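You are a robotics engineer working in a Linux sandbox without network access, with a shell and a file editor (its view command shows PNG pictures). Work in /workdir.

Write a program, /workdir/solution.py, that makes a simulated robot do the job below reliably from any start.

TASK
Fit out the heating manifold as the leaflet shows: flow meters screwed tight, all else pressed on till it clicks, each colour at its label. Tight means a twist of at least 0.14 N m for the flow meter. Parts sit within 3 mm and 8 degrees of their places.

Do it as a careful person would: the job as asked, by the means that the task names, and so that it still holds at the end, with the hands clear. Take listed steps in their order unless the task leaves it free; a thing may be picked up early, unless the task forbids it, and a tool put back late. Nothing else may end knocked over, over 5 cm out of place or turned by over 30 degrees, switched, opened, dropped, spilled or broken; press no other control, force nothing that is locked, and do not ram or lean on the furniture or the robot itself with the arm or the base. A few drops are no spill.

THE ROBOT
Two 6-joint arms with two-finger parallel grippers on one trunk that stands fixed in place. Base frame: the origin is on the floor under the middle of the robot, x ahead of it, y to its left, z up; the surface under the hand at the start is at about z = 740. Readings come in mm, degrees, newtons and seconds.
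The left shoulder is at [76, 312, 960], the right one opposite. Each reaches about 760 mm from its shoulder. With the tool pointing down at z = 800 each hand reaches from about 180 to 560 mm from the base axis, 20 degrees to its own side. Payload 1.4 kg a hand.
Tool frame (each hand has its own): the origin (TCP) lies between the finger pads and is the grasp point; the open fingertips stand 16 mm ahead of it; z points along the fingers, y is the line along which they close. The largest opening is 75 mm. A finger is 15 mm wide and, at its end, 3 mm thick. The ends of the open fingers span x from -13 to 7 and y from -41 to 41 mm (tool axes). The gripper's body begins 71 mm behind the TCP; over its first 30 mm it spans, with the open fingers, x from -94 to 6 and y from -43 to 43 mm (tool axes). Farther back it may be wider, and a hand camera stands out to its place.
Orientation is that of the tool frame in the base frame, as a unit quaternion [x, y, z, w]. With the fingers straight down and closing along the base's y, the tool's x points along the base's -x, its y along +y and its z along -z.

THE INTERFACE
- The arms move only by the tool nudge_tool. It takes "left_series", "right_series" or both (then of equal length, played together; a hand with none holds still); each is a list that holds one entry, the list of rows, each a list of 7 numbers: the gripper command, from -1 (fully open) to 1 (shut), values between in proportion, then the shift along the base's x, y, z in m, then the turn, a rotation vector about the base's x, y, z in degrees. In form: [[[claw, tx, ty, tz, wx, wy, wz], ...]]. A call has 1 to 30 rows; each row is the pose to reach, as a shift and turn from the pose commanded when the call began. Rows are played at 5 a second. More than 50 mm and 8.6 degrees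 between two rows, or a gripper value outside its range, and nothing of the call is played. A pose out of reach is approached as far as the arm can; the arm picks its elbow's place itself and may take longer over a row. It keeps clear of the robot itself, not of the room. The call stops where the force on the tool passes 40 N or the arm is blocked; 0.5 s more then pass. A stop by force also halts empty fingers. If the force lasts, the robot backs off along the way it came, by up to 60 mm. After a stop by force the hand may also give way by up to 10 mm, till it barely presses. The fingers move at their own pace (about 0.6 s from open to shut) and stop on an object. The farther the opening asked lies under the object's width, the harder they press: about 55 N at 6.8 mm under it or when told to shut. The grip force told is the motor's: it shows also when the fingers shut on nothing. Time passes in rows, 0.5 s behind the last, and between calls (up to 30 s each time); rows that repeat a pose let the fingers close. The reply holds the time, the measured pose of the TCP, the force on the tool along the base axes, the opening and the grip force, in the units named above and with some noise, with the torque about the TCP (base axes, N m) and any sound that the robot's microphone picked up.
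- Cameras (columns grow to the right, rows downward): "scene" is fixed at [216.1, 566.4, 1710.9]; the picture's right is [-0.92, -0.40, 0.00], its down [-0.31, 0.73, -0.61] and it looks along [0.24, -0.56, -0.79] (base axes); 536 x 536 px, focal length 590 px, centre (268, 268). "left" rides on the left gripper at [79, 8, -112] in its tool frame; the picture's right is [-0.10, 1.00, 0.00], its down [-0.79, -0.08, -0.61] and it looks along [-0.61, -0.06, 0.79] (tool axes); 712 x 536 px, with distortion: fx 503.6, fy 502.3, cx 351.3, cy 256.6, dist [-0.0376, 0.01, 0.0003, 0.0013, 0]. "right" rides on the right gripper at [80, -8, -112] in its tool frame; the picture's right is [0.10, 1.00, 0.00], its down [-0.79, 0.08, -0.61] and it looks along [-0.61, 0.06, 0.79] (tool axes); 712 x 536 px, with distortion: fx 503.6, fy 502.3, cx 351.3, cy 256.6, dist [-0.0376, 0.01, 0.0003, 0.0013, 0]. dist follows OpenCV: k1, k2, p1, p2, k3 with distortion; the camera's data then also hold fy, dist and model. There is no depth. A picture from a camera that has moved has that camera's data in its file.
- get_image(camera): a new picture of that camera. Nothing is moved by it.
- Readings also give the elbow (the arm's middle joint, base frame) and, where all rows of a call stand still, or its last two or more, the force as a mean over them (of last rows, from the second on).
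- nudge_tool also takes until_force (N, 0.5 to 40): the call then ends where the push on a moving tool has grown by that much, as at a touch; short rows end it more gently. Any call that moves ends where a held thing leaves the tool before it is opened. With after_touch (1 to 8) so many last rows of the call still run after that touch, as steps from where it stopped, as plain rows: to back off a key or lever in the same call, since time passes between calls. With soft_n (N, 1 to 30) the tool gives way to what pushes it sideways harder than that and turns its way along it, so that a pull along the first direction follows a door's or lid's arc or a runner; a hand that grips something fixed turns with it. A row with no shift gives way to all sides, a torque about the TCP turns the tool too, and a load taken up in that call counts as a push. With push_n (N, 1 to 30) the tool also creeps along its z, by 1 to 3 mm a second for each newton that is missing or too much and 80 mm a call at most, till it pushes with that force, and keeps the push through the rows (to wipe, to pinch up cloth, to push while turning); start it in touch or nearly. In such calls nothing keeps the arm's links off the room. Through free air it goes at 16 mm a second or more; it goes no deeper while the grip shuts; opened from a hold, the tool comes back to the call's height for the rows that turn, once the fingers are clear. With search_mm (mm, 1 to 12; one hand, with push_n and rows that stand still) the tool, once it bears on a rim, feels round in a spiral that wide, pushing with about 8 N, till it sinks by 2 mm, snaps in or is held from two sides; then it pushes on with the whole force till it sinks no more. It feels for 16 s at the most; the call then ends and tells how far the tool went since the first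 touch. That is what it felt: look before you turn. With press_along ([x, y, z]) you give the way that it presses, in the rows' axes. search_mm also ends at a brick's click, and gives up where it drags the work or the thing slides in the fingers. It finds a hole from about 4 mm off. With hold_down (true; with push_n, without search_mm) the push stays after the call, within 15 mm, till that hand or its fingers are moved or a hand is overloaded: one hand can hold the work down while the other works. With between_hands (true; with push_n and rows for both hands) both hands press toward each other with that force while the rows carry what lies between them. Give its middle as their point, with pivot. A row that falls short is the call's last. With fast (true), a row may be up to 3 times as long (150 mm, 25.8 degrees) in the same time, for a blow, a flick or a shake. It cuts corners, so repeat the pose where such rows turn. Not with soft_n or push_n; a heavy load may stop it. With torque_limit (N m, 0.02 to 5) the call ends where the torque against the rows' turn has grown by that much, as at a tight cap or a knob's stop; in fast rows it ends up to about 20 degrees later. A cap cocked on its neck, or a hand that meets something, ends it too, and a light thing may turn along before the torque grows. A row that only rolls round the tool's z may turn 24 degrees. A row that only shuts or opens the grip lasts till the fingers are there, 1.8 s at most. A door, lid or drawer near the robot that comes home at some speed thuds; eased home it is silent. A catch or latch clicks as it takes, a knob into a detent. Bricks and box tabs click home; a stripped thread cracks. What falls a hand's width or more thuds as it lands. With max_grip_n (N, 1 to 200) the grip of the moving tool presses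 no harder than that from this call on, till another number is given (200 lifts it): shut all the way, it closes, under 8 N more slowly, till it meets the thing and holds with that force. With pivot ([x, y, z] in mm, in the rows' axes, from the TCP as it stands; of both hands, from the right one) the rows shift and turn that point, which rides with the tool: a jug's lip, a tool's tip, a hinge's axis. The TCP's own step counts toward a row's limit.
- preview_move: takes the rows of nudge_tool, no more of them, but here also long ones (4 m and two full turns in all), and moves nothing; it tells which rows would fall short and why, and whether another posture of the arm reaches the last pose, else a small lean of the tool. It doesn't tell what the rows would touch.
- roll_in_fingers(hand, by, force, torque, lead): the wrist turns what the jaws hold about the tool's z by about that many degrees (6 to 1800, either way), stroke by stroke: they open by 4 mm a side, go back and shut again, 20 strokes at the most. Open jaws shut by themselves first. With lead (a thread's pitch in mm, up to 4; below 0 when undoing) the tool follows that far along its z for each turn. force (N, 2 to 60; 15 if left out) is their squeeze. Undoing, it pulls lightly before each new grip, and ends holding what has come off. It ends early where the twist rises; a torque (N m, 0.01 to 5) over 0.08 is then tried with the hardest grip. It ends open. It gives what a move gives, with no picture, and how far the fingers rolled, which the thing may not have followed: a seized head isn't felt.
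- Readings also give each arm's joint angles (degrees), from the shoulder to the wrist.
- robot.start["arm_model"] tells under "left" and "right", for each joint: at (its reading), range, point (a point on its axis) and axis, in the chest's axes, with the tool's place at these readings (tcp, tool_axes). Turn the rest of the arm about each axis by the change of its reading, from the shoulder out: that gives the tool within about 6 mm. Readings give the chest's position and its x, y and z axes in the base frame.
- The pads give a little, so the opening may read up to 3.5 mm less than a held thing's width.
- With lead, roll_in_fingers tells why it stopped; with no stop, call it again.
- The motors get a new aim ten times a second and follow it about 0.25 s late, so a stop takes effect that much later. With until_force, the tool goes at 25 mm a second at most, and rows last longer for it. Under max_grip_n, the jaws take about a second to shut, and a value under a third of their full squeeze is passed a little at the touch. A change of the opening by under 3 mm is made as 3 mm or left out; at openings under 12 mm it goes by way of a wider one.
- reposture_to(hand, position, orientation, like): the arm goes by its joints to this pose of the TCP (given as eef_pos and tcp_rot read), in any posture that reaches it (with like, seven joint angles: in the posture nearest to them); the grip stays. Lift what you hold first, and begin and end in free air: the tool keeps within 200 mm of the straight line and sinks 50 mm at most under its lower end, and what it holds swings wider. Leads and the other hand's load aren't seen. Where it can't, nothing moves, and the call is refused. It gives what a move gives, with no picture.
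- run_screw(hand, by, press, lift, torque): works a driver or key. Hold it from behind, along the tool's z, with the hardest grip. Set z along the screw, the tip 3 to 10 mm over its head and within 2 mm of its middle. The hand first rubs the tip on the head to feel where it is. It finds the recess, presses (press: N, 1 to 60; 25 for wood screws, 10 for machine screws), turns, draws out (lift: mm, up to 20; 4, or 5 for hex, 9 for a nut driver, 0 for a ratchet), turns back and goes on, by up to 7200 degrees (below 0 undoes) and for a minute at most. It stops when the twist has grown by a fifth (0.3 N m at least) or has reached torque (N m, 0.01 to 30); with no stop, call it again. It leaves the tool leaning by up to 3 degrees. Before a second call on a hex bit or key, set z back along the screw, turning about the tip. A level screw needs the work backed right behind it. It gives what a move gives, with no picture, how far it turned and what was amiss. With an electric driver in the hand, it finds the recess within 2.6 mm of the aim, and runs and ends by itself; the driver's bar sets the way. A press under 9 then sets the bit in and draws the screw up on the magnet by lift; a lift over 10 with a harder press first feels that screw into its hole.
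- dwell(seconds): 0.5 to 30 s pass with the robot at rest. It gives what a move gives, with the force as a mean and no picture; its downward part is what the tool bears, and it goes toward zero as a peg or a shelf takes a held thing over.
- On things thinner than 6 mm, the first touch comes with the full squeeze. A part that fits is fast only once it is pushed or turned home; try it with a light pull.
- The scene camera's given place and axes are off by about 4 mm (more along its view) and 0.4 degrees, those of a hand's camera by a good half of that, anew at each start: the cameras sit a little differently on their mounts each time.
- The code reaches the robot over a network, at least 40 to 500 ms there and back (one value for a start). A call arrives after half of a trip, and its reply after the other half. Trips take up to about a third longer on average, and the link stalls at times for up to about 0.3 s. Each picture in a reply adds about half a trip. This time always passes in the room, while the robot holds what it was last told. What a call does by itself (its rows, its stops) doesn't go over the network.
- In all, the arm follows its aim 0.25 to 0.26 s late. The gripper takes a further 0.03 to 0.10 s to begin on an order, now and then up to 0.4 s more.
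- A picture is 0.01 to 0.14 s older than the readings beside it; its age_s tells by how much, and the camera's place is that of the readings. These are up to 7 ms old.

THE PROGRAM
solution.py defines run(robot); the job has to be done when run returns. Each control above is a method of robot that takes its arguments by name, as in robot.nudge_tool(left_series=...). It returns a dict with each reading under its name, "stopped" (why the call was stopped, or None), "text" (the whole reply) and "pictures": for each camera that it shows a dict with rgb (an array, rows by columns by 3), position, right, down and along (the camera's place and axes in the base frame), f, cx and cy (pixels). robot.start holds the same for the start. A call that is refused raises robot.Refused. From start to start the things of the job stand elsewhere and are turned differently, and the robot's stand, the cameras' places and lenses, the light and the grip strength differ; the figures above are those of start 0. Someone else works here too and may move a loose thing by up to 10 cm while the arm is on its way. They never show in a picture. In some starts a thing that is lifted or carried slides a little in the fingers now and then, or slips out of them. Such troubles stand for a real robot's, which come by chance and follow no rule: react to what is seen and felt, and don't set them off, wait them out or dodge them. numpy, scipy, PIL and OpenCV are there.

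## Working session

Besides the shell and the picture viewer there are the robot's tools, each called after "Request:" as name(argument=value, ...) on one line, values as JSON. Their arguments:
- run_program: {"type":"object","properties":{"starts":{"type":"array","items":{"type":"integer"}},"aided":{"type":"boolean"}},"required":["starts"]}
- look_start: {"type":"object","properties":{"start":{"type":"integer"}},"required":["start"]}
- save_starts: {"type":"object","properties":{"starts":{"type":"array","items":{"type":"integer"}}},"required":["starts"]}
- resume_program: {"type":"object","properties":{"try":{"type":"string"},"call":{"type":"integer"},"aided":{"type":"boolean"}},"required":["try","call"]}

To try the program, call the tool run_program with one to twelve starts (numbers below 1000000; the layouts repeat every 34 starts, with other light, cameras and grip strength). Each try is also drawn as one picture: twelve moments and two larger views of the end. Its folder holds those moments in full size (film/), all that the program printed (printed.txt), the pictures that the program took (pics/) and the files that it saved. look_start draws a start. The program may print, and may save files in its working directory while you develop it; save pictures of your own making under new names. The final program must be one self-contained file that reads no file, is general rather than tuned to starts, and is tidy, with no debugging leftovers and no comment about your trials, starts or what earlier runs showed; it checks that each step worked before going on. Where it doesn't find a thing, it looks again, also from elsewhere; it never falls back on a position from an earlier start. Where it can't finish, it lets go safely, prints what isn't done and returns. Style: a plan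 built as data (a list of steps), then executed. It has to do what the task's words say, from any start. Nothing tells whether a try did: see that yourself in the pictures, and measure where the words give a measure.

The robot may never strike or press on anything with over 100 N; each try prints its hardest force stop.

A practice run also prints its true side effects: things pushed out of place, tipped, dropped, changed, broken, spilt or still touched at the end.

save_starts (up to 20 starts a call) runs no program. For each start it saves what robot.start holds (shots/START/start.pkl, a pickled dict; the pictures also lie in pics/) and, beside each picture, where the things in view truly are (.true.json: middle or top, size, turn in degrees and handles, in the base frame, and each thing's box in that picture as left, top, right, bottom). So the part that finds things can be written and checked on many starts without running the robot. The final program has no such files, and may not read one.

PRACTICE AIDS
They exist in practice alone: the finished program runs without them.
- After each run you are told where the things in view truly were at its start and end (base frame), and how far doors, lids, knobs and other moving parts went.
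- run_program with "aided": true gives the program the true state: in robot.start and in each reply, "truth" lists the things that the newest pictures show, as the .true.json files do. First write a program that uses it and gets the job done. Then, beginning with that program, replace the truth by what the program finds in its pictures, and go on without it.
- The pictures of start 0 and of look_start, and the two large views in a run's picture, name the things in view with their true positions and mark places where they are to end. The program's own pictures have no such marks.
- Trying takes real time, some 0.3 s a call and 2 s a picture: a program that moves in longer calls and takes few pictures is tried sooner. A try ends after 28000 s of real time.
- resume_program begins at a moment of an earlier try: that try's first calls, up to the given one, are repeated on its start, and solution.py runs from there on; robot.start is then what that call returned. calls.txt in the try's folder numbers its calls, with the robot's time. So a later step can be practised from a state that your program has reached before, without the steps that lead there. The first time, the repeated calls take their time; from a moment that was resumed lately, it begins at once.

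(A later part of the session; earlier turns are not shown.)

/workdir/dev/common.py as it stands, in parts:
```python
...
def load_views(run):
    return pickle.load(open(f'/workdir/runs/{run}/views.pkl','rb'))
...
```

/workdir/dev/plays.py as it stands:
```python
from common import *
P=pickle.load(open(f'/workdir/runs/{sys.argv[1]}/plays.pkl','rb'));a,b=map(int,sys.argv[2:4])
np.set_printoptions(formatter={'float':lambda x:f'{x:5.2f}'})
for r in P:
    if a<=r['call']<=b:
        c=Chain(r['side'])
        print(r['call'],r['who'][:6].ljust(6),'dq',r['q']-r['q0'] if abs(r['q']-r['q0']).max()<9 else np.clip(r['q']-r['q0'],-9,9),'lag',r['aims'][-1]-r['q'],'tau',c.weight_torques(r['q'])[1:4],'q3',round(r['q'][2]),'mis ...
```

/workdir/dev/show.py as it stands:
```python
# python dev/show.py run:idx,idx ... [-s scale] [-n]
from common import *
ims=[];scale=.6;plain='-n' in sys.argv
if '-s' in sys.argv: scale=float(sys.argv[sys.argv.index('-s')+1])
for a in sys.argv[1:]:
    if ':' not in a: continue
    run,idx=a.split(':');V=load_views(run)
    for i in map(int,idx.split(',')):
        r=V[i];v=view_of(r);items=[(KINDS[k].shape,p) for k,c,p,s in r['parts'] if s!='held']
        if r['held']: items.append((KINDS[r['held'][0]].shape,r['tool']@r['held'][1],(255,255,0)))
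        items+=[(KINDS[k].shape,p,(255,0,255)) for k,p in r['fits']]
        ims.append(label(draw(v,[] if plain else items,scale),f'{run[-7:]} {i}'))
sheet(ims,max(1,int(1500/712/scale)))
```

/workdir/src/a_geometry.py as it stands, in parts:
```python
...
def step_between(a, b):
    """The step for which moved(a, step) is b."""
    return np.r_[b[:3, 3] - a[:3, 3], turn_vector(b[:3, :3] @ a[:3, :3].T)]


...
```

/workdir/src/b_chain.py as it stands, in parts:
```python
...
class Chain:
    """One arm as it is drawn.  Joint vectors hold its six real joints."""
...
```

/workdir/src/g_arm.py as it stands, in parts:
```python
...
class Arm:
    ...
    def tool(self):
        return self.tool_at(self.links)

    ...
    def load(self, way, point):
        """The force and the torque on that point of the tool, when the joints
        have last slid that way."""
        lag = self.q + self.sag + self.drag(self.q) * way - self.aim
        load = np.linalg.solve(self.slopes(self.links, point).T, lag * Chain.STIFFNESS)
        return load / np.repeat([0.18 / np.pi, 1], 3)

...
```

```bash
cd /workdir; grep -v "manifold \[" runs/015_start0/dev.txt | cut -c1-230 | head -120
```

```text
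[48] ['red thermometer', 'blue thermometer', 'flow meter', 'flow meter', 'air vent', 'flow meter', 'air vent', 'flow meter', 'lock collar', 'yellow valve head', 'red wing handle', 'lock collar', 'lock collar', 'orange valve head',
[48] CARRY screw in the flow meter at circuit 1 [  7.3 357.8 747.3] l g25/21 lean 14 -2>-35 w -7.9 [-50.0  82.5 804.0]
[51] pick 23 flow meter [ 0.3  1.6 -0.0  0.0  0.0  0.0] 1.14 
[53] pick 24 flow meter [ 0.2 -0.7  0.1  0.0  0.0  0.0] 1.3 
[54] at [-0.5 -0.6 -0.7  0.0  0.1  0.1] F [-3.3  0.3  0.2] T [ 0  5 -2] gap 38.8 grip 0.1 t 105.5
[55] shut [-1.7  0.9 -0.6  0.0  0.2  0.3] F [-3.4 -0.1  0.5] T [ 1  4 -1] gap 24.1 grip 55.6 t 106.8
[57] held 25 [-0.9 -0.2  0.4  0.1  1.0 -0.0] 0.66 62 tilt 0.61 
[59] held 26 [ 0.5  0.2 -0.8  0.1  0.2 -0.0] 0.7 63 tilt 0.53 
[61] held 27 [ 0.4 -0.5 -0.4 -0.4 -0.0  0.0] 0.71 65 tilt 0.38 
[68] over [ 3.6 -2.5  7.6 -0.2 -0.6] F [ 1.9 -1.2  0.0] T [-1  2  1] gap 24.1 grip 54.2 t 124.6
[69] landed [ 2.2 -2.6  2.0  0.0 -0.1] F [-4.6  2.1  8.2] T [-6 -5 -1] gap 24.1 grip 54.7 t 127.0
[70] DEV view 28 seen(ahead,left,up) [ 3.0 -0.2 12.6] believed [ 3.0  0.1 13.1] tilt 1.2 yaw -33 sup 0.64 True [[489.0, 2.0, 845.0], -113.0, 1, [815.0, 875.0]]
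[72] held 29 [-0.7  0.2 -0.2  0.2 -0.1  0.0] 0.68 63 tilt 0.25 
[79] over [ 2.0 -2.1  3.9 -0.5 -0.1] F [ 0.6 -1.0  0.5] T [3 4 2] gap 24.1 grip 54.6 t 137.6
[80] landed [ 1.0 -3.0  1.6 -0.6  0.2] F [-2.0  1.7  7.5] T [-1 -2  0] gap 24.1 grip 55.2 t 140.1
[81] DEV view 30 seen(ahead,left,up) [ 2.1 -1.3 12.3] believed [ 2.4 -1.3 13.0] tilt 0.8 yaw -33 sup 0.62 True [[487.0, 2.0, 845.0], -113.0, 1, [815.0, 875.0]]
[83] held 31 [ 0.1  0.0 -0.4  0.0  0.1  0.0] 0.7 65 tilt 0.29 
[87] over [ 2.8 -1.0  7.6 -0.4 -0.7] F [ 1.1 -0.2  0.1] T [-2 -3 -1] gap 24.1 grip 55.2 t 146.9
[88] landed [-2.5  0.0 -4.2  0.5  0.8] F [-3.8  3.1  6.5] T [-14  -9   2] gap 24.1 grip 55.1 t 149.4
[89] DEV view 32 seen(ahead,left,up) [-1.1  0.0  6.3] believed [-1.7  0.3  7.5] tilt 0.9 yaw -33 sup 0.72 True [[485.0, 5.0, 839.0], -113.0, 0, [809.0, 870.0]]
[93] DEV view 33 seen(ahead,left,up) [-1.4 -0.9  1.6] believed [-0.4  0.5 -0.1] tilt 0.0 yaw 0 sup 0.69 True [[485.0, 5.0, 839.0], -113.0, 0, [809.0, 869.0]]
[93] range 18 36.64 -107.36
[101] shut 10 F [ 0.4 -0.2  0.0] T [ 1  0 -2] gap 24.8 grip 12.9 t 169.6
[102] turn 144.0 lag 0.51 [-0.1 -1.2  0.0] load [ 24.5 -15.0   8.0] [410.0 622.0 -93.0] F [-3.6  2.1  2.2] T [10 13  2] gap 24.8 grip 12.7 t 175.7 None
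[103] [[485.0, 5.0, 839.0], 103.0, 0, [809.0, 869.0]]
[115] shut 10 F [-0.4  0.4  2.2] T [ 2  4 -2] gap 25.2 grip 13.4 t 195.0
[116] turn 288.0 lag 0.46 [-0.1 -0.4 -1.7] load [10.2 -5.8  3.8] [157.0 257.0 -37.0] F [-4.1  2.5  1.1] T [ 8 13  3] gap 24.8 grip 13.0 t 201.2 None
[117] [[485.0, 5.0, 838.0], -41.0, 0, [808.0, 868.0]]
[124] shut 10 F [-0.6  0.5 -0.2] T [-1 -3  1] gap 24.5 grip 12.8 t 214.9
[125] turn 432.0 lag 0.58 [ 0.3 -0.0 -0.1] load [ 7.7 -4.5  3.6] [125.0 194.0 -21.0] F [-2.7  1.9  1.7] T [ 7 17  9] gap 24.5 grip 13.1 t 221.0 None
[126] [[485.0, 5.0, 837.0], 176.0, 0, [807.0, 867.0]]
[135] shut 10 F [ 2.1 -2.2  1.0] T [7 1 2] gap 24.8 grip 10.9 t 237.3
[136] turn 576.0 lag 0.34 [-0.3 -1.1  0.5] load [16.3 -9.7  5.9] [265.0 415.0 -64.0] F [-3.6  2.3  2.1] T [ 7 10  3] gap 24.8 grip 10.7 t 243.4 None
[137] [[485.0, 5.0, 837.0], 31.0, 0, [807.0, 867.0]]
[144] shut 10 F [ 0.6 -0.6 -0.0] T [ 4  1 -3] gap 24.8 grip 11.0 t 257.6
[145] turn 720.0 lag 0.09 [-0.4 -1.5 -1.0] load [ 5.9 -3.7  2.9] [ 98.0 148.0 -20.0] F [-3.3  1.8  1.6] T [ 1 11  7] gap 24.8 grip 10.7 t 263.8 None
[146] [[485.0, 5.0, 836.0], -112.0, 0, [806.0, 866.0]]
[152] shut 10 F [ 1.1 -1.4  0.0] T [2 1 1] gap 24.8 grip 13.4 t 276.4
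[153] turn 738.0 lag 0.59 [ 0.4 -0.4  0.7] load [ 4.2 -2.7  3.4] [ 67.0 115.0  22.0] F [ 2.7 -2.1  2.4] T [-12  -8   6] gap 24.8 grip 13.4 t 278.3 None
[154] turn 756.0 lag 0.6 [ 0.6 -0.5  0.7] load [ 2.9 -1.6  3.0] [40.0 80.0 13.0] F [ 3.0 -2.1  2.2] T [-12  -3   6] gap 24.8 grip 13.2 t 279.9 None
[155] turn 774.0 lag 0.45 [ 0.5 -0.7  0.6] load [ 3.4 -1.8  3.1] [45.0 93.0  6.0] F [ 2.6 -1.8  2.5] T [-10  -2   6] gap 24.8 grip 13.4 t 281.6 None
[156] turn 792.0 lag 0.74 [ 0.3 -0.9  0.7] load [-3.4  3.0  1.4] [-83.0 -89.0   8.0] F [ 2.9 -1.4  3.4] T [-10  13   8] gap 24.8 grip 13.9 t 283.3 None
[157] turn 810.0 lag 0.75 [ 0.1 -0.8  0.5] load [-7.6  5.8  0.0] [-164.0 -199.0   20.0] F [-2.9  2.2  2.1] T [-7  4  3] gap 24.8 grip 13.2 t 285.1 None
[158] turn 828.0 lag 0.46 [-0.2 -1.2  0.1] load [-6.2  4.5  0.2] [-130.0 -163.0   25.0] F [-2.8  1.7  2.2] T [-1 19  8] gap 24.8 grip 13.2 t 286.8 None
[159] turn 846.0 lag 0.48 [-0.5 -1.5  0.2] load [-2.5  1.5  1.2] [-47.0 -64.0  20.0] F [-3.1  1.6  1.8] T [ 4 18  0] gap 24.8 grip 13.4 t 288.5 None
[160] turn 864.0 lag 0.2 [-0.5 -1.5  0.3] load [12.6 -7.9  5.0] [215.0 321.0 -47.0] F [-3.7  1.9  1.6] T [10 13  4] gap 24.8 grip 13.2 t 290.2 None
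[161] [[485.0, 5.0, 835.0], 103.0, 0, [805.0, 865.0]]
[167] shut 10 F [ 1.5 -1.1  0.2] T [6 2 4] gap 25.2 grip 8.1 t 303.1
[168] turn 882.0 lag 1.02 [ 0.1 -0.3  0.7] load [-11.6   9.9  -0.7] [-253.0 -310.0  -34.0] F [ 2.3 -2.2  1.4] T [-7 -3  7] gap 25.2 grip 8.0 t 305.0 None
[169] turn 900.0 lag 0.49 [ 0.2 -0.5  0.7] load [-5.7  4.7  0.9] [-119.0 -155.0  -10.0] F [ 3.1 -2.0  2.2] T [-7 -1  2] gap 25.2 grip 7.8 t 306.7 None
[170] turn 918.0 lag 0.45 [-0.1 -0.6  0.4] load [0.0 0.4 2.3] [-11.0   2.0   5.0] F [ 2.7 -1.9  2.5] T [-5  7  7] gap 25.2 grip 8.0 t 308.4 None
[171] turn 936.0 lag 0.4 [ 0.0 -0.6  0.4] load [-1.0  1.0  1.9] [-27.0 -28.0   6.0] F [ 2.4 -2.0  3.6] T [-1  3  6] gap 25.2 grip 7.8 t 310.1 None
[172] turn 954.0 lag 0.33 [-0.1 -0.8  0.1] load [-1.6  1.6  1.3] [-47.0 -45.0   6.0] F [-3.6  2.0  1.8] T [ 1 -3  3] gap 25.2 grip 7.8 t 311.8 None
[173] turn 972.0 lag 0.25 [-0.3 -0.8  0.2] load [ 0.6 -0.0  1.9] [-1.0 15.0  2.0] F [-3.1  1.8  1.2] T [-3  3  2] gap 25.2 grip 7.8 t 313.4 None
[174] turn 990.0 lag 0.09 [-0.1 -1.0  0.0] load [ 21.4 -13.1   6.8] [364.0 547.0 -77.0] F [-3.8  2.3  1.7] T [3 1 7] gap 25.2 grip 8.1 t 315.2 None
[175] turn 1008.0 lag 0.15 [-0.4 -1.0 -0.3] load [ 8.0 -4.9  3.6] [133.0 203.0 -29.0] F [-3.7  2.1  1.7] T [1 1 6] gap 25.2 grip 8.1 t 316.9 None
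[176] [[485.0, 5.0, 835.0], -41.0, 0, [805.0, 865.0]]
[184] shut 10 F [ 1.3 -0.9  0.2] T [ 1  0 -5] gap 24.8 grip 13.8 t 331.9
[185] turn 1026.0 lag 0.84 [-0.1 -0.3 -1.6] load [-3.8  3.8  0.7] [-102.0 -103.0   -7.0] F [ 3.2 -2.4  1.5] T [-11 -10   3] gap 24.8 grip 13.5 t 333.8 None
[186] turn 1044.0 lag 0.35 [-0.2 -0.5 -1.8] load [-0.2  1.0  1.5] [-29.0  -7.0  -1.0] F [ 2.8 -1.9  1.5] T [-11  -4   8] gap 24.8 grip 13.5 t 335.5 None
[187] turn 1062.0 lag 0.34 [-0.2 -0.2 -1.8] load [0.6 0.5 1.7] [-16.0  13.0  -0.0] F [ 2.4 -2.2  0.5] T [-5 -7  6] gap 24.8 grip 13.1 t 337.2 None
[188] turn 1080.0 lag 1.07 [-0.1 -0.5 -1.5] load [-9.7  7.3 -0.7] [-202.0 -261.0   14.0] F [ 3.0 -2.3  2.6] T [ 4  8 16] gap 24.8 grip 13.7 t 338.9 None
[189] turn 1098.0 lag 2.04 [-0.4 -0.8 -2.1] load [ 8.9 -6.1  3.1] [155.0 232.0  17.0] F [-3.0  1.6  1.9] T [ 1  1 27] gap 24.8 grip 13.5 t 340.6 None
[190] turn 1116.0 lag 1.14 [ 0.2 -1.7 -2.3] load [ 6.2 -4.0  2.3] [ 97.0 155.0   2.0] F [-3.3  1.5  1.8] T [ 0 -8 15] gap 24.8 grip 9.6 t 342.3 None
[191] turn 1134.0 lag 1.31 [-0.7 -0.4 -2.6] load [ 5.8 -3.7  2.3] [ 95.0 144.0   2.0] F [-3.8  1.6  1.1] T [ 0  0 22] gap 24.8 grip 11.0 t 344.0 None
[192] turn 1152.0 lag 1.32 [-0.4 -1.2 -2.6] load [-7.3  4.4 -0.8] [-135.0 -190.0   58.0] F [-3.5  1.8  1.0] T [-2 -2 18] gap 24.8 grip 9.6 t 345.6 None
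[193] [[485.0, 5.0, 834.0], -128.0, 0, [804.0, 864.0]]
[199] shut 10 F [ 1.4 -1.2  0.7] T [4 1 0] gap 25.2 grip 7.6 t 358.4
[200] turn 1170.0 lag 1.48 [ 2.7  1.4 -0.7] load [-11.9  10.7  -1.3] [-272.0 -329.0  -37.0] F [ 3.5 -2.9  1.9] T [ 4  3 14] gap 25.2 grip 7.1 t 360.3 None
[201] turn 1188.0 lag 1.22 [ 0.6 -0.3 -0.9] load [-10.5   8.7  -0.7] [-224.0 -285.0  -16.0] F [ 2.9 -2.9  1.4] T [ 4  0 10] gap 24.8 grip 6.3 t 362.0 None
[202] turn 1206.0 lag 1.09 [ 0.2 -0.7 -1.7] load [-5.6  4.6  0.3] [-124.0 -152.0    5.0] F [ 3.1 -2.9  1.6] T [ 3  1 15] gap 25.2 grip 6.7 t 363.6 None
[203] turn 1224.0 lag 1.21 [-0.2 -0.6 -2.3] load [-1.6  1.2  1.0] [-39.0 -46.0  18.0] F [ 2.3 -2.2  1.6] T [ 0  1 16] gap 25.2 grip 7.4 t 365.3 None
[204] turn 1242.0 lag 0.87 [-0.2 -0.8 -2.4] load [ 2.7 -1.7  1.6] [37.0 66.0  9.0] F [-2.8  1.4  1.1] T [-1 -2 18] gap 25.2 grip 6.8 t 367.0 None
[205] turn 1260.0 lag 0.78 [-0.4 -0.7 -2.8] load [11.3 -7.1  3.4] [190.0 288.0 -18.0] F [-3.3  1.9  1.0] T [ 2 -2 12] gap 25.2 grip 7.1 t 368.7 None
[206] turn 1278.0 lag 0.96 [-0.5 -0.9 -2.9] load [-2.5  1.3  0.3] [-47.0 -70.0  29.0] F [-3.2  2.1  1.1] T [-6  3 14] gap 25.2 grip 7.7 t 370.4 None
[207] turn 1296.0 lag 0.91 [-0.6 -0.9 -3.1] load [-2.2  1.1  0.3] [-39.0 -63.0  29.0] F [-4.0  1.6  0.8] T [-3  0 20] gap 24.8 grip 6.1 t 372.1 None
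[208] [[485.0, 5.0, 834.0], -128.0, 0, [804.0, 864.0]]
[215] shut 14 F [ 3.3 -2.4  0.5] T [ 5  5 -3] gap 25.2 grip 13.3 t 385.9
[216] turn 1314.0 lag 2.44 [ 2.1  0.8 -2.6] load [-1.7  1.9  0.9] [-52.0 -49.0  25.0] F [ 3.7 -3.2  1.2] T [ 6  9 31] gap 24.8 grip 12.4 t 387.9 None
[217] turn 1332.0 lag 1.84 [ 4.5 -0.1 -2.9] load [0.3 0.4 0.9] [-18.0 -12.0  20.0] F [ 3.7 -2.9  1.4] T [ 2 -2 23] gap 24.8 grip 11.7 t 389.5 None
[218] Traceback (most recent call last):
  File "solution.py", line 1750, in run
    try: f(Spy(robot))
         ~^^^^^^^^^^^^
  File "solution.py", line 1819, in main
    if k==0: w.carry_out(P[0],4);twist_test(w,P[0],[10]*9+[14,18,24,30,40,200]);w.carry_out(P[4],4)
                                 ~~~~~~~~~~^^^^^^^^^^^^^^^^^^^^^^^^^^^^^^^^^^^^
  File "solution.py", line 1802, in twist_test
    for i in range(0,len(Y)-1,3): turn(Y[i:i+4])
                                  ~~~~^^^^^^^^^^
  File "solution.py", line 1796, in turn
    L=arm.load(np.clip((path[-1]-path[-2])/.08,-1,1),point);say('turn',turned,'lag',wrap(yaw_of(arm.tool)-180-Y[-1]),step_between(hold.tool(where(),Y[-1]),arm.tool)[:3],'load',L[:3],(L[3:]*100).round(),ft(arm),st)
                                 ~~~~^^^^
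IndexError: list index out of range

[218] real time 356.42 cpu 14.53
```

```bash
cd /workdir && for s in 1 2 3; do echo == $s; grep -v "manifold \[" runs/015_start$s/dev.txt | cut -c1-210 | grep -v "^\[[0-9]*\] \(at\|shut\|pick\|portrait\)" | head -62; done
```

```text
== 1
[48] ['red thermometer', 'blue thermometer', 'flow meter', 'flow meter', 'flow meter', 'flow meter', 'air vent', 'air vent', 'lock collar', 'yellow valve head', 'red wing handle', 'blue wing handle', 'orange va
[74] CARRY press on the green valve head at circuit 1 [  38.2 -309.6  741.0] r g42/38 lean 42 -9>30 w -10.5 [ 50.0  82.5 838.0]
[86] held 33 [ 2.1  1.1  0.1  0.5 -0.4 -0.0] 0.64 203 tilt 1.96 
[88] view 34 right manifold None
[88] held 34 [-0.6 -0.8  0.1 -0.1  0.1  0.0] 0.75 202 tilt 0.34 
[90] held 35 [ 0.1 -0.2  0.3 -0.1  0.1 -0.0] 0.74 202 tilt 0.71 
[97] over [ 1.5 -0.8  2.9 -0.4 -0.6] F [1.8 1.5 0.1] T [ 2 -1 -2] gap 41.0 grip 53.4 t 220.4
[98] landed [-0.1  1.1 -3.7 -0.6 -0.1] F [-4.9 -1.8  6.6] T [ 3  2 -1] gap 41.0 grip 53.6 t 223.0
[99] DEV view 36 seen(ahead,left,up) [0.2 0.0 8.9] believed [0.3 0.3 8.6] tilt 0.6 yaw 39 sup 0.73 True [[585.0, 6.0, 873.0], -40.0, 1, [846.0, 899.0]]
[100]    >> heard: snap
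[100] pushed 25 [ 0.5 -0.4 -0.2 -0.4  0.0] F [-0.7  0.6  0.9] T [-12   1 -12] gap 41.0 grip 53.7 t 227.4 None
[101] DEV view 37 seen(ahead,left,up) [0.1 0.0 0.3] believed [ 0.2 -0.0  0.3] tilt 0.4 yaw 38 sup 0.72 True [[585.0, 5.0, 864.0], -40.0, 0, [838.0, 890.0]]
[105] DEV view 38 seen(ahead,left,up) [0.6 0.1 0.0] believed [0.2 0.3 0.1] tilt 0.6 yaw 0 sup 0.70 True [[585.0, 5.0, 864.0], -40.0, 0, [838.0, 890.0]]
[105] CARRY press on the yellow valve head at circuit 2 [-158.5 -326.8  743.0] r g42/42 lean 38 -17>41 w -10.4 [ 50.0  27.5 838.0]
[114]    >> stopped in row 6 (right hand): the held thing left the tool; the commanded pose is now the measured one
[114] TROUBLE press on the yellow valve head at circuit 2 the right arm was stopped: stopped in row 6 (right hand): the held thing left the tool; the commanded pose is now the measured one
[185] TROUBLE press on the yellow valve head at circuit 2 no such part is to be found
[257] TROUBLE press on the yellow valve head at circuit 2 no such part is to be found
[329] TROUBLE press on the yellow valve head at circuit 2 no such part is to be found
[401] TROUBLE press on the yellow valve head at circuit 2 no such part is to be found
[473] TROUBLE press on the yellow valve head at circuit 2 no such part is to be found
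[545] TROUBLE press on the yellow valve head at circuit 2 no such part is to be found
[617] TROUBLE press on the yellow valve head at circuit 2 no such part is to be found
[617] Traceback (most recent call last):
  File "solution.py", line 1750, in run
    try: f(Spy(robot))
         ~^^^^^^^^^^^^
  File "solution.py", line 1822, in main
    for i in (8,9,12,13): w.carry_out(P[i],1)
                          ~~~~~~~~~~~^^^^^^^^
  File "solution.py", line 1516, in carry_out
    raise Trouble(f"gave up trying to {step}")
<run_path>.Trouble: gave up trying to press on the yellow valve head at circuit 2

[617] real time 1195.93 cpu 161.75
== 2
[48] ['red thermometer', 'blue thermometer', 'flow meter', 'flow meter', 'flow meter', 'air vent', 'flow meter', 'air vent', 'lock collar', 'yellow valve head', 'orange valve head', 'lock collar', 'red wing han
[48] CARRY press on the blue wing handle at the return bar [  67.9 -390.2  740.6] r g55/17 lean 22 324>120 w -17.0 [-225.0   70.0  740.0]
[57] held 25 [-0.1 -1.0  1.1  0.1  0.8 -1.1] 0.5 125 tilt 0.26 
[60] held 26 [-0.1  1.8  0.2 -0.1 -3.1 -0.1] 0.59 125 tilt 3.6 
[62] down [-0.8 -0.2  3.9 -0.4 -0.0] F [-2.0 -1.9  7.9] T [ -3 -10  -1] gap 54.7 grip 55.7 t 145.7
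[66] DEV view 27 seen(ahead,left,up) [ 0.9 -0.3  2.8] believed [0.0 0.0 0.0] tilt 1.8 yaw -61 sup 0.63 False [[310.0, -6.0, 752.0], 30.0, 0, [740.0, 764.0]]
[66] CARRY press on the blue wing handle at the return bar [-225.8   69.8  740.0] l g55/17 lean 30 -60>0 w -16.7 [ 50.0 202.5 840.5]
[70] TROUBLE press on the blue wing handle at the return bar the part is not where it was
[70] CARRY press on the blue wing handle at the return bar [-152.2  125.8  740.6] l g55/17 lean 30 310>0 w -16.8 [ 50.0 202.5 840.5]
[79] held 31 [ 1.0 -0.4  0.6  0.4 -1.5  0.1] 0.54 122 tilt 1.71 
[81] held 32 [-1.5 -0.3 -0.1 -0.4  2.0  0.8] 0.56 124 tilt 1.86 
[83] held 33 [-0.1  0.0  0.1 -0.1  0.2 -0.2] 0.56 123 tilt 0.1 
[90] over [ 0.1  0.3  7.3  0.1 -0.2] F [-2.8  0.5 -1.2] T [-4 -3 -3] gap 54.5 grip 55.5 t 205.9
[91] landed [-1.5  1.1 -7.3  0.6  1.0] F [-0.5 -0.7  4.8] T [ 1 -8 -1] gap 54.5 grip 56.0 t 208.7
[92] DEV view 34 seen(ahead,left,up) [-1.4  0.5  4.5] believed [-1.4  0.2  4.5] tilt 1.0 yaw 180 sup 0.56 True [[585.0, 125.0, 856.0], 89.0, 1, [843.0, 868.0]]
[93]    >> heard: snap
[93] pushed 25 [-1.9  0.7  2.3  0.4  0.4] F [-0.4 -0.7  2.7] T [ 11 -10  -2] gap 54.5 grip 56.4 t 213.6 None
[94] DEV view 35 seen(ahead,left,up) [-1.1  0.3  2.8] believed [-1.4 -0.1  2.8] tilt 0.5 yaw 180 sup 0.55 True [[585.0, 125.0, 854.0], 89.0, 0, [842.0, 866.0]]
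[98] DEV view 36 seen(ahead,left,up) [-0.4  0.1  2.2] believed [-0.0 -1.2  0.4] tilt 0.4 yaw -1 sup 0.60 True [[585.0, 125.0, 854.0], 89.0, 0, [842.0, 866.0]]
[98] CARRY press on the red wing handle at the flow bar [ -47.5 -320.2  740.5] r g14/11 lean 10 262>90 w -7.5 [-225.0   70.0  740.0]
[107] held 39 [-0.8 -0.4 -0.5  1.0  1.8  0.2] 0.69 101 tilt 2.15 
[111] held 40 [-1.8  1.3  0.3 -0.0  0.0 -0.2] 0.65 90 tilt 0.34 
[113] down [-1.2 -2.5  3.2 -0.3  0.1] F [-1.6 -0.2  7.6] T [ 6 -3  3] gap 14.0 grip 56.2 t 267.4
[117] DEV view 41 seen(ahead,left,up) [ 0.5 -0.8  0.2] believed [0.0 0.0 0.0] tilt 1.2 yaw -0 sup 0.80 False [[311.0, -10.0, 752.0], 90.0, 0, [740.0, 764.0]]
[117] CARRY press on the red wing handle at the flow bar [-226.2   67.5  740.0] l g14/11 lean 10 -90>-90 w -6.9 [-50.0 202.5 805.0]
[127] held 44 [-0.7 -0.4 -0.4  0.8 -0.4 -0.1] 0.79 109 tilt 1.04 
[129] held 45 [-0.3  0.4 -0.6  0.1  0.3 -0.1] 0.68 108 tilt 0.38 
[131] held 46 [ 0.4  0.2  0.3  0.7  1.8 -0.3] 0.66 110 tilt 1.84 
[136] over [ 1.2 -0.9  4.3 -2.7  0.8] F [ 0.7  0.0 -0.7] T [ 3  3 -2] gap 14.0 grip 56.5 t 312.7
[137] landed [-0.6 -0.6 -8.4 -2.2  1.9] F [-1.2  1.1  4.5] T [ 2 -6 -3] gap 14.0 grip 55.6 t 315.5
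[138] DEV view 47 seen(ahead,left,up) [ 0.8 -0.3  3.6] believed [-0.2 -0.5  3.7] tilt 3.3 yaw 1 sup 0.68 True [[485.0, 126.0, 819.0], 91.0, 1, [807.0, 832.0]]
[139]    >> heard: snap
[139] pushed 25 [-0.2 -0.1  1.7 -1.2  0.8] F [0.0 0.5 1.8] T [-18   2  -3] gap 14.0 grip 56.6 t 319.8 None
[140] DEV view 48 seen(ahead,left,up) [ 0.7 -0.1  1.9] believed [ 0.3 -0.6  2.2] tilt 1.4 yaw 0 sup 0.66 True [[485.0, 125.0, 818.0], 91.0, 1, [806.0, 830.0]]
[144] DEV view 49 seen(ahead,left,up) [1.5 0.0 0.2] believed [-0.4  0.1  0.4] tilt 0.0 yaw 0 sup 0.75 True [[485.0, 125.0, 818.0], 91.0, 0, [806.0, 830.0]]
[145] real time 288.69 cpu 20.2
== 3
[48] ['red thermometer', 'flow meter', 'flow meter', 'flow meter', 'air vent', 'flow meter', 'air vent', 'lock collar', 'yellow valve head', 'lock collar', 'red wing handle', 'lock collar', 'green valve head', 
[48] CARRY press on the air vent at the return bar [-89.6 394.1 746.5] l g32/33 lean 10 2>-47 w -4.5 [-185.0   70.0  740.0]
[57] held 25 [-0.8 -0.9 -0.6 -0.1  0.5 -0.0] 0.63 78 tilt 0.23 
[59] held 26 [ 0.5  0.3 -1.3 -0.0  0.6  0.0] 0.67 83 tilt 0.83 
[61] down [-3.7  0.4  1.6  0.2  0.7] F [-1.8  1.8  5.0] T [-2 -2  4] gap 30.4 grip 57.8 t 115.1
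[65] DEV view 27 seen(ahead,left,up) [0.2 1.1 0.9] believed [0.0 0.0 0.0] tilt 0.7 yaw -49 sup 0.58 False None
[65] CARRY press on the air vent at the return bar [-188.7   70.4  740.0] r g32/33 lean 18 47>10 w -4.5 [  50.0 -137.5  839.5]
[74] held 30 [-1.1 -1.0  0.1 -0.5  0.8 -0.0] 0.73 85 tilt 0.53 
[76] held 31 [ 0.1  0.2  0.1 -0.1 -0.1  0.0] 0.75 85 tilt 0.6 
[78] held 32 [ 0.4 -0.6  0.0 -0.0  0.0  0.0] 0.68 85 tilt 0.96 
[85] over [ 0.2 -0.3  1.4  0.6  0.2] F [ 0.6 -0.6 -0.4] T [0 4 3] gap 31.0 grip 58.1 t 152.9
[86] landed [  0.4   0.1 -10.7   0.5   1.1] F [-3.1 -0.8  3.7] T [ 0 -1  0] gap 31.0 grip 57.7 t 155.3
[87] DEV view 33 seen(ahead,left,up) [0.4 0.3 1.5] believed [0.5 0.1 1.2] tilt 0.9 yaw -86 sup 0.73 True None
[88] pushed 25 [-0.2  0.1  1.9  0.6  0.0] F [-4.0 -0.3 -1.6] T [ 1 -3 -2] gap 31.0 grip 58.1 t 159.3 None
[89]    >> heard: snap
[89] pushed 31 [-0.1  0.2 -0.1  0.6  0.2] F [-2.5 -1.4  0.2] T [ 17 -29  -2] gap 31.0 grip 58.5 t 163.1 None
[90] DEV view 34 seen(ahead,left,up) [0.7 0.2 0.8] believed [0.8 0.8 0.5] tilt 0.8 yaw -86 sup 0.71 True None
[94] DEV view 35 seen(ahead,left,up) [-0.4  0.6  1.3] believed [-0.6  0.5  0.0] tilt 0.0 yaw -0 sup 0.73 True None
[94] CARRY press on the air vent at the flow bar [-30.2 411.7 747.5] l g32/39 lean 50 4>-50 w -13.7 [ -50.0 -137.5  804.0]
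[105] held 38 [-0.6 -1.4  0.7 -0.1  2.5 -0.0] 0.62 107 tilt 1.01 
[105] TROUBLE press on the air vent at the flow bar the left arm finds no free way
[107] held 39 [ 0.2  0.1  0.1 -0.1  0.2  0.0] 0.55 108 tilt 0.9 
[109] down [-1.5  1.9  0.5  0.3  0.5] F [-3.5  1.4  7.9] T [ 1  3 -2] gap 30.2 grip 58.7 t 198.5
[113] DEV view 40 seen(ahead,left,up) [-0.4 -0.3  0.7] believed [0.3 0.3 1.1] tilt 0.2 yaw -36 sup 0.44 True None
[113] CARRY press on the air vent at the flow bar [-151.5  171.9  740.0] r g32/33 lean 10 52>12 w -2.5 [ -50.0 -137.5  804.0]
[127] held 43 [-0.9 -0.9  0.5 -0.7  1.1  0.0] 0.67 78 tilt 0.81 
[129] held 44 [ 0.0 -0.3  0.2 -0.3 -0.4 -0.0] 0.73 78 tilt 0.58 
[131] held 45 [ 0.1 -0.1  0.2 -0.0 -0.1  0.0] 0.71 74 tilt 0.17 
[133] over [ 2.3  0.3  6.2  1.0 -0.1] F [-0.4  0.7 -1.8] T [-3 -1  1] gap 30.8 grip 56.9 t 238.7
[134] landed [  0.6   0.0 -10.1   0.7   1.2] F [-0.7  0.5  2.3] T [ 1 -5 -1] gap 30.8 grip 56.8 t 241.1
[135] DEV view 46 seen(ahead,left,up) [0.7 0.6 1.3] believed [0.6 0.5 1.6] tilt 1.2 yaw -76 sup 0.66 True None
[136]    >> heard: snap
[136] pushed 25 [0.9 0.7 0.2 0.5 0.1] F [-0.6  0.2  0.8] T [-23 -15  -4] gap 30.8 grip 57.7 t 244.4 None
[137] DEV view 47 seen(ahead,left,up) [1.2 0.2 0.1] believed [1.0 0.4 0.3] tilt 0.5 yaw -76 sup 0.68 True None
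[141] DEV view 48 seen(ahead,left,up) [ 0.9 -0.1  1.1] believed [ 0.6 -0.2  0.1] tilt 0.2 yaw -0 sup 0.73 True None
[142] real time 234.17 cpu 14.22
```

```bash
cd /workdir/dev && python plays.py 015_start0 60 88 | cut -c1-150; python plays.py 015_start1 90 98 | cut -c1-150; grep "^\[1[01][0-9]\]" ../runs/015_start1/dev.txt | cut -c1-200 | tail -8; python - <<'E'
from common import *
V=load_views('015_start1')
print([(i,r['call']) for i,r in enumerate(V) if 100<r['call']<130])
E
```

```text
61 settle dq [ 0.05 -0.14  0.14 -0.19  0.28  0.00] lag [-0.10 -0.08 -0.52 -0.88  0.37 -0.01] tau [13.06  5.60  0.29] q3 43 miss 
62 settle dq [ 0.05  0.10 -0.18 -0.58  0.02 -0.00] lag [-0.08 -0.24 -0.14 -0.70 -0.01 -0.04] tau [13.08  5.62  0.30] q3 42 miss 
63 settle dq [-0.04 -0.02  0.05 -0.06 -0.02  0.01] lag [-0.01 -0.11 -0.38  1.01  0.09 -0.05] tau [13.08  5.62  0.30] q3 42 miss 
64 settle dq [-0.03 -0.06  0.07  0.86 -0.19 -0.00] lag [-0.10 -0.08 -0.39  0.53 -0.59 -0.04] tau [13.05  5.60  0.28] q3 43 miss 
65 settle dq [-0.04  0.04 -0.13 -0.70  0.11 -0.00] lag [ 0.00 -0.18 -0.19 -0.50  0.07 -0.04] tau [13.07  5.62  0.30] q3 42 miss 
66 settle dq [-0.03 -0.06 -0.08  0.80 -0.32  0.01] lag [-0.12 -0.07 -0.25  0.07 -0.62 -0.05] tau [13.05  5.60  0.28] q3 42 miss 
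67 settle dq [ 0.05  0.07 -0.11 -0.89  0.12 -0.00] lag [-0.07 -0.21 -0.22 -0.25  0.06 -0.04] tau [13.08  5.62  0.31] q3 42 miss 
68 lower  dq [ 0.03  0.93 -0.02 -0.04 -0.11  0.00] lag [-0.09  4.14  0.45  0.17  0.15 -0.04] tau [13.13  5.60  0.29] q3 42 miss [-0.04  1.14  0.04  0.
70 follow dq [-0.13 -1.43  1.32 -0.06  0.01  0.30] lag [-0.31 -2.13  0.98 -0.91 -0.27  0.35] tau [13.03  5.61  0.29] q3 44 miss [-0.10 -0.23  0.24 -0.
72 settle dq [ 0.13 -0.07  0.41 -0.31  0.09  0.00] lag [-0.08  0.02 -0.73 -0.53  0.04 -0.08] tau [13.02  5.61  0.29] q3 44 miss 
73 settle dq [-0.05  0.05 -0.14  0.08 -0.08 -0.00] lag [-0.01 -0.24 -0.12 -0.85  0.15 -0.03] tau [13.03  5.61  0.29] q3 44 miss 
74 settle dq [-0.04  0.05 -0.67  0.01 -0.02  0.00] lag [-0.09 -0.23  0.38 -1.04  0.06 -0.05] tau [13.04  5.62  0.30] q3 43 miss 
75 settle dq [-0.01 -0.07  0.88 -0.44  0.00 -0.00] lag [-0.03 -0.10 -1.18  1.38  0.06 -0.04] tau [13.03  5.61  0.29] q3 44 miss 
76 settle dq [ 0.03  0.02 -0.00  1.05 -0.11  0.00] lag [-0.14 -0.21 -0.25  0.41 -0.54 -0.04] tau [13.01  5.59  0.27] q3 44 miss 
77 settle dq [ 0.00 -0.01 -0.01 -0.71  0.30  0.00] lag [-0.01 -0.17 -0.27 -0.88  0.61 -0.04] tau [13.02  5.61  0.29] q3 44 miss 
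78 settle dq [-0.05  0.02 -0.07 -0.57 -0.48 -0.00] lag [-0.08 -0.20 -0.21 -0.56 -0.34 -0.04] tau [13.04  5.62  0.30] q3 44 miss 
79 lower  dq [ 0.05  0.54  0.00 -0.02 -0.12  0.00] lag [-0.09  4.11  0.48  0.21  0.29 -0.05] tau [13.07  5.61  0.29] q3 44 miss [-0.06  1.11  0.02  0.
81 follow dq [-0.01 -0.99  0.30  0.79  0.40 -0.10] lag [ 0.02 -2.15  0.96  0.42  0.82 -0.51] tau [12.99  5.61  0.29] q3 44 miss [ 0.16 -0.15  0.14 -0.
83 settle dq [-0.04 -0.06 -0.13 -0.29  0.31  0.10] lag [-0.13  0.00 -0.19 -1.22  0.62 -0.10] tau [13.00  5.62  0.30] q3 44 miss 
84 settle dq [ 0.00  0.05 -0.17 -1.20  0.40  0.00] lag [-0.02 -0.23 -0.11 -0.51  0.64 -0.04] tau [13.03  5.65  0.33] q3 44 miss 
85 settle dq [ 0.02  0.01  0.02  0.72 -0.21  0.00] lag [-0.14 -0.18 -0.30  0.75 -0.62 -0.04] tau [13.01  5.63  0.31] q3 44 miss 
86 settle dq [-0.02  0.01 -0.03  0.25 -0.19 -0.00] lag [ 0.01 -0.19 -0.25  0.62  0.38 -0.04] tau [13.01  5.62  0.31] q3 44 miss 
87 lower  dq [ 0.02  1.58  0.04  0.27 -0.21  0.00] lag [-0.17  3.51  0.44 -0.16  0.19 -0.04] tau [13.09  5.58  0.26] q3 44 miss [-0.18  0.48 -0.02 -0.
90 settle dq [ 0.09  0.10 -0.28 -0.08  0.70 -0.00] lag [-0.07 -0.34 -0.16 -1.85  0.59 -0.08] tau [13.22  6.10  0.79] q3 50 miss 
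91 settle dq [ 0.01  0.19 -0.43  0.17  0.30  0.00] lag [-0.09 -0.35  0.01 -2.56  0.44 -0.04] tau [13.24  6.11  0.79] q3 50 miss 
92 settle dq [ 0.02 -0.14  0.23 -1.29 -0.11  0.00] lag [-0.08 -0.01 -0.66 -1.65 -0.04 -0.04] tau [13.25  6.13  0.81] q3 50 miss 
93 settle dq [-0.02 -0.03  0.07  0.88  0.00 -0.00] lag [-0.05 -0.14 -0.47  0.52 -0.09 -0.04] tau [13.23  6.11  0.79] q3 50 miss 
94 settle dq [-0.00  0.17 -0.31  0.20  0.00 -0.00] lag [-0.09 -0.33 -0.10 -1.49 -0.07 -0.04] tau [13.24  6.11  0.79] q3 50 miss 
95 settle dq [ 0.00 -0.12  0.24 -0.65 -0.00  0.00] lag [-0.07 -0.03 -0.66 -0.99 -0.08 -0.04] tau [13.24  6.12  0.80] q3 50 miss 
96 settle dq [-0.07 -0.27  0.47 -0.14 -0.01  0.00] lag [-0.02  0.10 -0.88  1.11 -0.07 -0.04] tau [13.22  6.12  0.80] q3 51 miss 
97 lower  dq [ 0.10  0.90 -0.08  0.03 -0.10 -0.10] lag [-0.18  3.60  0.81  2.81  0.02  0.05] tau [13.28  6.10  0.79] q3 51 miss [-0.21  0.36  0.14  0.
[105] DEV view 38 seen(ahead,left,up) [0.6 0.1 0.0] believed [0.2 0.3 0.1] tilt 0.6 yaw 0 sup 0.70 True [[585.0, 5.0, 864.0], -40.0, 0, [838.0, 890.0]]
[105] CARRY press on the yellow valve head at circuit 2 [-158.5 -326.8  743.0] r g42/42 lean 38 -17>41 w -10.4 [ 50.0  27.5 838.0]
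[107] pick 39 yellow valve head [ 0.2 -0.2 -0.6  0.0  0.0  0.0] 0.92 
[109] pick 40 yellow valve head [ 0.4  0.0 -0.6  0.0  0.0  0.0] 1.11 
[112] at [-0.2  0.8  0.3 -0.5  0.0  0.0] F [ 0.3  0.3 -0.4] T [-2 -3  2] gap 56.0 grip 0.1 t 246.6
[113] shut [-0.2  0.0  0.4 -0.4 -0.0 -0.1] F [-0.6  0.1  0.5] T [-1 -3 -1] gap 41.0 grip 54.3 t 248.5
[114]    >> stopped in row 6 (right hand): the held thing left the tool; the commanded pose is now the measured one
[114] TROUBLE press on the yellow valve head at circuit 2 the right arm was stopped: stopped in row 6 (right hand): the held thing left the tool; the commanded pose is now the measured one
[(37, 101), (38, 105), (39, 107), (40, 109), (41, 116), (42, 118), (43, 120), (44, 122), (45, 124), (46, 126), (47, 128)]
```

```bash
cd /workdir/dev && python show.py 015_start1:39,40,41,42,43,44 -n -s 0.7
```

```text
(no output)
```

View /workdir/tmp/a.png

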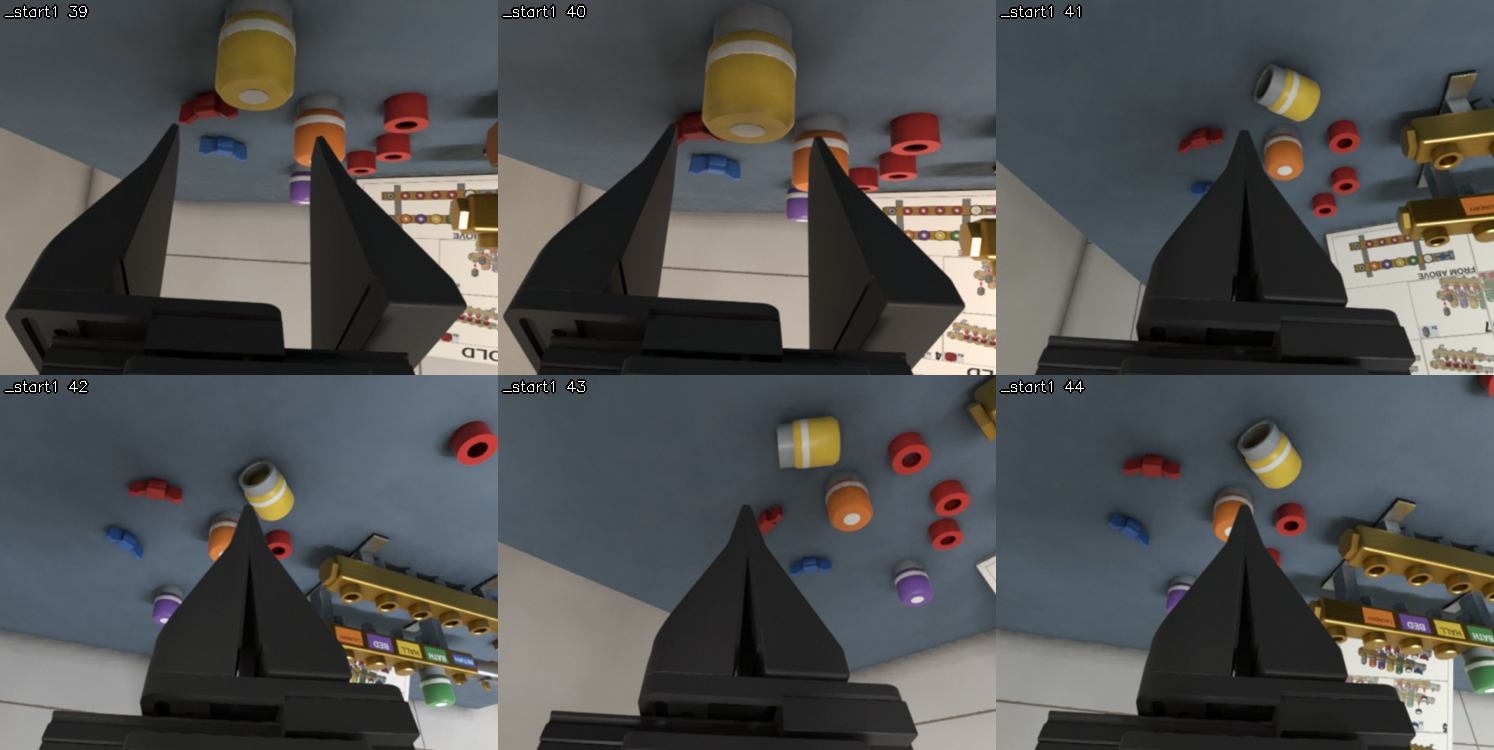

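```bash
cd /workdir/dev && cat > t8.py <<'E'
from common import *
P=pickle.load(open(f'/workdir/runs/{sys.argv[1]}/plays.pkl','rb'));a,b=map(int,sys.argv[2:4])
np.set_printoptions(formatter={'float':lambda x:f'{x:5.2f}'})
for r in P:
    if a<=r['call']<=b and r['who']=='settle':
        c=Chain(r['side'])
        print(r['call'],'daim',(r['aims'][-1]-r['aim0'])[:5],'dq',(r['q']-r['q0'])[:5],'dlinks',(r['links']-r['links0'])[1:4],'dtcp',step_between(c.tool(r['q0']),c.tool(r['q']))[:3],'F',r['F'])
E
python t8.py 015_start0 60 88;python t8.py 015_start1 90 98; python t8.py 015_start3 78 85
```

```text
61 daim [ 0.02 -1.41 -1.71  0.18 -0.24] dq [ 0.05 -0.14  0.14 -0.19  0.28] dlinks [-0.06  0.20 -0.21] dtcp [ 0.63  0.03  0.65] F [-2.7, 0.3, -1.2]
62 daim [ 0.07 -0.06  0.20 -0.39 -0.36] dq [ 0.05  0.10 -0.18 -0.58  0.02] dlinks [ 0.11 -0.19 -0.58] dtcp [ 2.21 -2.06  0.19] F [0.1, 0.6, -0.3]
63 daim [ 0.03  0.11 -0.19  1.65  0.08] dq [-0.04 -0.02  0.05 -0.06 -0.02] dlinks [-0.03  0.05 -0.14] dtcp [ 0.25  0.20 -0.00] F [0.1, -0.4, 0.2]
64 daim [-0.12 -0.03  0.05  0.37 -0.87] dq [-0.03 -0.06  0.07  0.86 -0.19] dlinks [-0.06  0.06  0.88] dtcp [-3.23  2.02 -0.18] F [-1.2, 0.8, -0.7]
65 daim [ 0.06 -0.06  0.06 -1.73  0.77] dq [-0.04  0.04 -0.13 -0.70  0.11] dlinks [ 0.05 -0.14 -0.64] dtcp [ 3.19 -1.43  0.55] F [1.2, -1.3, 0.0]
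66 daim [-0.15  0.05 -0.14  1.37 -1.01] dq [-0.03 -0.06 -0.08  0.80 -0.32] dlinks [-0.07 -0.08  0.76] dtcp [-2.77  1.16  0.63] F [-2.2, 2.1, -0.2]
67 daim [ 0.10 -0.07 -0.08 -1.21  0.80] dq [ 0.05  0.07 -0.11 -0.89  0.12] dlinks [ 0.08 -0.11 -0.87] dtcp [ 3.29 -2.45  0.27] F [1.9, -1.2, 0.0]
72 daim [ 0.36  2.07 -1.30  0.08  0.40] dq [ 0.13 -0.07  0.41 -0.31  0.09] dlinks [-0.21  0.46 -0.33] dtcp [-0.70 -0.57 -1.17] F [-1.8, 0.8, -0.8]
73 daim [ 0.02 -0.21  0.46 -0.24  0.03] dq [-0.05  0.05 -0.14  0.08 -0.08] dlinks [ 0.07 -0.16  0.10] dtcp [ 0.24  0.09  0.17] F [-0.8, 0.4, -0.1]
74 daim [-0.13  0.07 -0.16 -0.18 -0.11] dq [-0.04  0.05 -0.67  0.01 -0.02] dlinks [ 0.05 -0.68  0.02] dtcp [ 2.34 -1.26  2.75] F [-1.2, 0.4, -0.4]
75 daim [ 0.05  0.05 -0.68  1.98 -0.00] dq [-0.01 -0.07  0.88 -0.44  0.00] dlinks [-0.08  0.93 -0.57] dtcp [-1.28  1.04 -3.46] F [-0.7, 0.9, -0.3]
76 daim [-0.07 -0.08  0.93  0.07 -0.71] dq [ 0.03  0.02 -0.00  1.05 -0.11] dlinks [ 0.03 -0.03  1.09] dtcp [-4.01  2.07 -0.59] F [-1.4, 0.9, -0.8]
77 daim [ 0.14  0.03 -0.03 -2.00  1.44] dq [ 0.00 -0.01 -0.01 -0.71  0.30] dlinks [-0.01 -0.01 -0.64] dtcp [ 2.99 -1.09  0.39] F [-0.7, 0.5, -0.2]
78 daim [-0.13 -0.01 -0.01 -0.24 -1.43] dq [-0.05  0.02 -0.07 -0.57 -0.48] dlinks [ 0.02 -0.07 -0.58] dtcp [ 1.63 -2.28  0.40] F [0.6, -1.0, 0.5]
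83 daim [-0.19  2.09 -1.28 -1.93  0.11] dq [-0.04 -0.06 -0.13 -0.29  0.31] dlinks [-0.19 -0.09 -0.21] dtcp [ 2.20 -0.14  1.24] F [-2.0, 1.8, -1.1]
84 daim [ 0.12 -0.19 -0.09 -0.49  0.42] dq [ 0.00  0.05 -0.17 -1.20  0.40] dlinks [ 0.06 -0.18 -1.22] dtcp [ 5.30 -2.40  1.04] F [0.8, -0.6, -0.4]
85 daim [-0.11  0.06 -0.18  1.97 -1.46] dq [ 0.02  0.01  0.02  0.72 -0.21] dlinks [ 0.00  0.02  0.65] dtcp [-2.97  1.19 -0.50] F [-0.1, 0.4, -1.0]
86 daim [ 0.13  0.00  0.02  0.13  0.81] dq [-0.02  0.01 -0.03  0.25 -0.19] dlinks [ 0.01 -0.03  0.25] dtcp [-0.99  0.24 -0.07] F [1.1, -0.2, 0.1]
90 daim [ 0.40 -1.67 -0.76 -0.72  0.61] dq [ 0.09  0.10 -0.28 -0.08  0.70] dlinks [ 0.19 -0.27 -0.05] dtcp [ 1.63 -0.28  1.00] F [-1.4, -0.6, -1.3]
91 daim [-0.00  0.19 -0.27 -0.54  0.14] dq [ 0.01  0.19 -0.43  0.17  0.30] dlinks [ 0.19 -0.44  0.21] dtcp [ 1.05 -0.24  0.50] F [-3.2, -1.6, -1.2]
92 daim [ 0.02  0.19 -0.44 -0.38 -0.59] dq [ 0.02 -0.14  0.23 -1.29 -0.11] dlinks [-0.16  0.26 -1.34] dtcp [ 3.29  2.48  2.65] F [-2.1, -0.9, -0.8]
93 daim [ 0.01 -0.16  0.26  3.05 -0.04] dq [-0.02 -0.03  0.07  0.88  0.00] dlinks [-0.02  0.06  0.76] dtcp [-2.93 -1.91 -2.02] F [-1.5, -0.5, -1.7]
94 daim [-0.04 -0.02  0.06 -1.81  0.01] dq [-0.00  0.17 -0.31  0.20  0.00] dlinks [ 0.18 -0.33  0.31] dtcp [ 0.22  0.11 -0.13] F [-3.3, -2.7, -1.8]
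95 daim [ 0.03  0.18 -0.33 -0.15 -0.00] dq [ 0.00 -0.12  0.24 -0.65 -0.00] dlinks [-0.14  0.26 -0.67] dtcp [ 1.41  0.86  1.07] F [-2.1, -0.9, -1.5]
96 daim [-0.02 -0.14  0.26  1.96 -0.00] dq [-0.07 -0.27  0.47 -0.14 -0.01] dlinks [-0.28  0.48 -0.25] dtcp [-0.49 -1.08  0.03] F [1.8, 1.5, 0.1]
78 daim [-0.71  1.50 -0.64 -0.66 -1.30] dq [-0.22 -0.17  0.53 -0.38 -0.39] dlinks [-0.27  0.58 -0.36] dtcp [-0.06 -0.98 -0.98] F [-1.9, -0.9, -1.7]
79 daim [ 0.03 -0.27  0.58 -0.75 -0.22] dq [ 0.03  0.16 -0.41 -1.08 -0.28] dlinks [ 0.19 -0.45 -1.09] dtcp [ 5.63  2.06  1.56] F [1.3, 0.4, -0.3]
80 daim [ 0.04  0.18 -0.45  2.05  1.43] dq [-0.02 -0.12  0.24  0.84  0.11] dlinks [-0.14  0.27  0.76] dtcp [-4.12 -1.20 -0.81] F [-1.3, -1.3, 0.1]
81 daim [-0.09 -0.14  0.27 -1.59 -0.77] dq [-0.05  0.00 -0.18  0.13 -0.11] dlinks [ 0.01 -0.20  0.22] dtcp [ 0.16 -0.13  0.80] F [-0.4, -0.2, -0.5]
82 daim [-0.01  0.01 -0.20 -0.36 -0.00] dq [ 0.04  0.18  0.12 -1.02  0.09] dlinks [ 0.19  0.14 -1.05] dtcp [ 3.55  0.66 -1.43] F [3.4, 1.1, 0.6]
83 daim [ 0.09  0.19  0.14  1.80  0.11] dq [ 0.05 -0.23  0.10  1.13  0.01] dlinks [-0.26  0.10  1.08] dtcp [-4.85 -0.35  0.67] F [-3.9, 0.2, -1.6]
84 daim [ 0.02 -0.26  0.10 -1.47  0.68] dq [-0.04  0.12 -0.31 -0.43  0.08] dlinks [ 0.15 -0.32 -0.36] dtcp [ 2.86 -0.16  0.83] F [0.6, -0.6, -0.4]
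```

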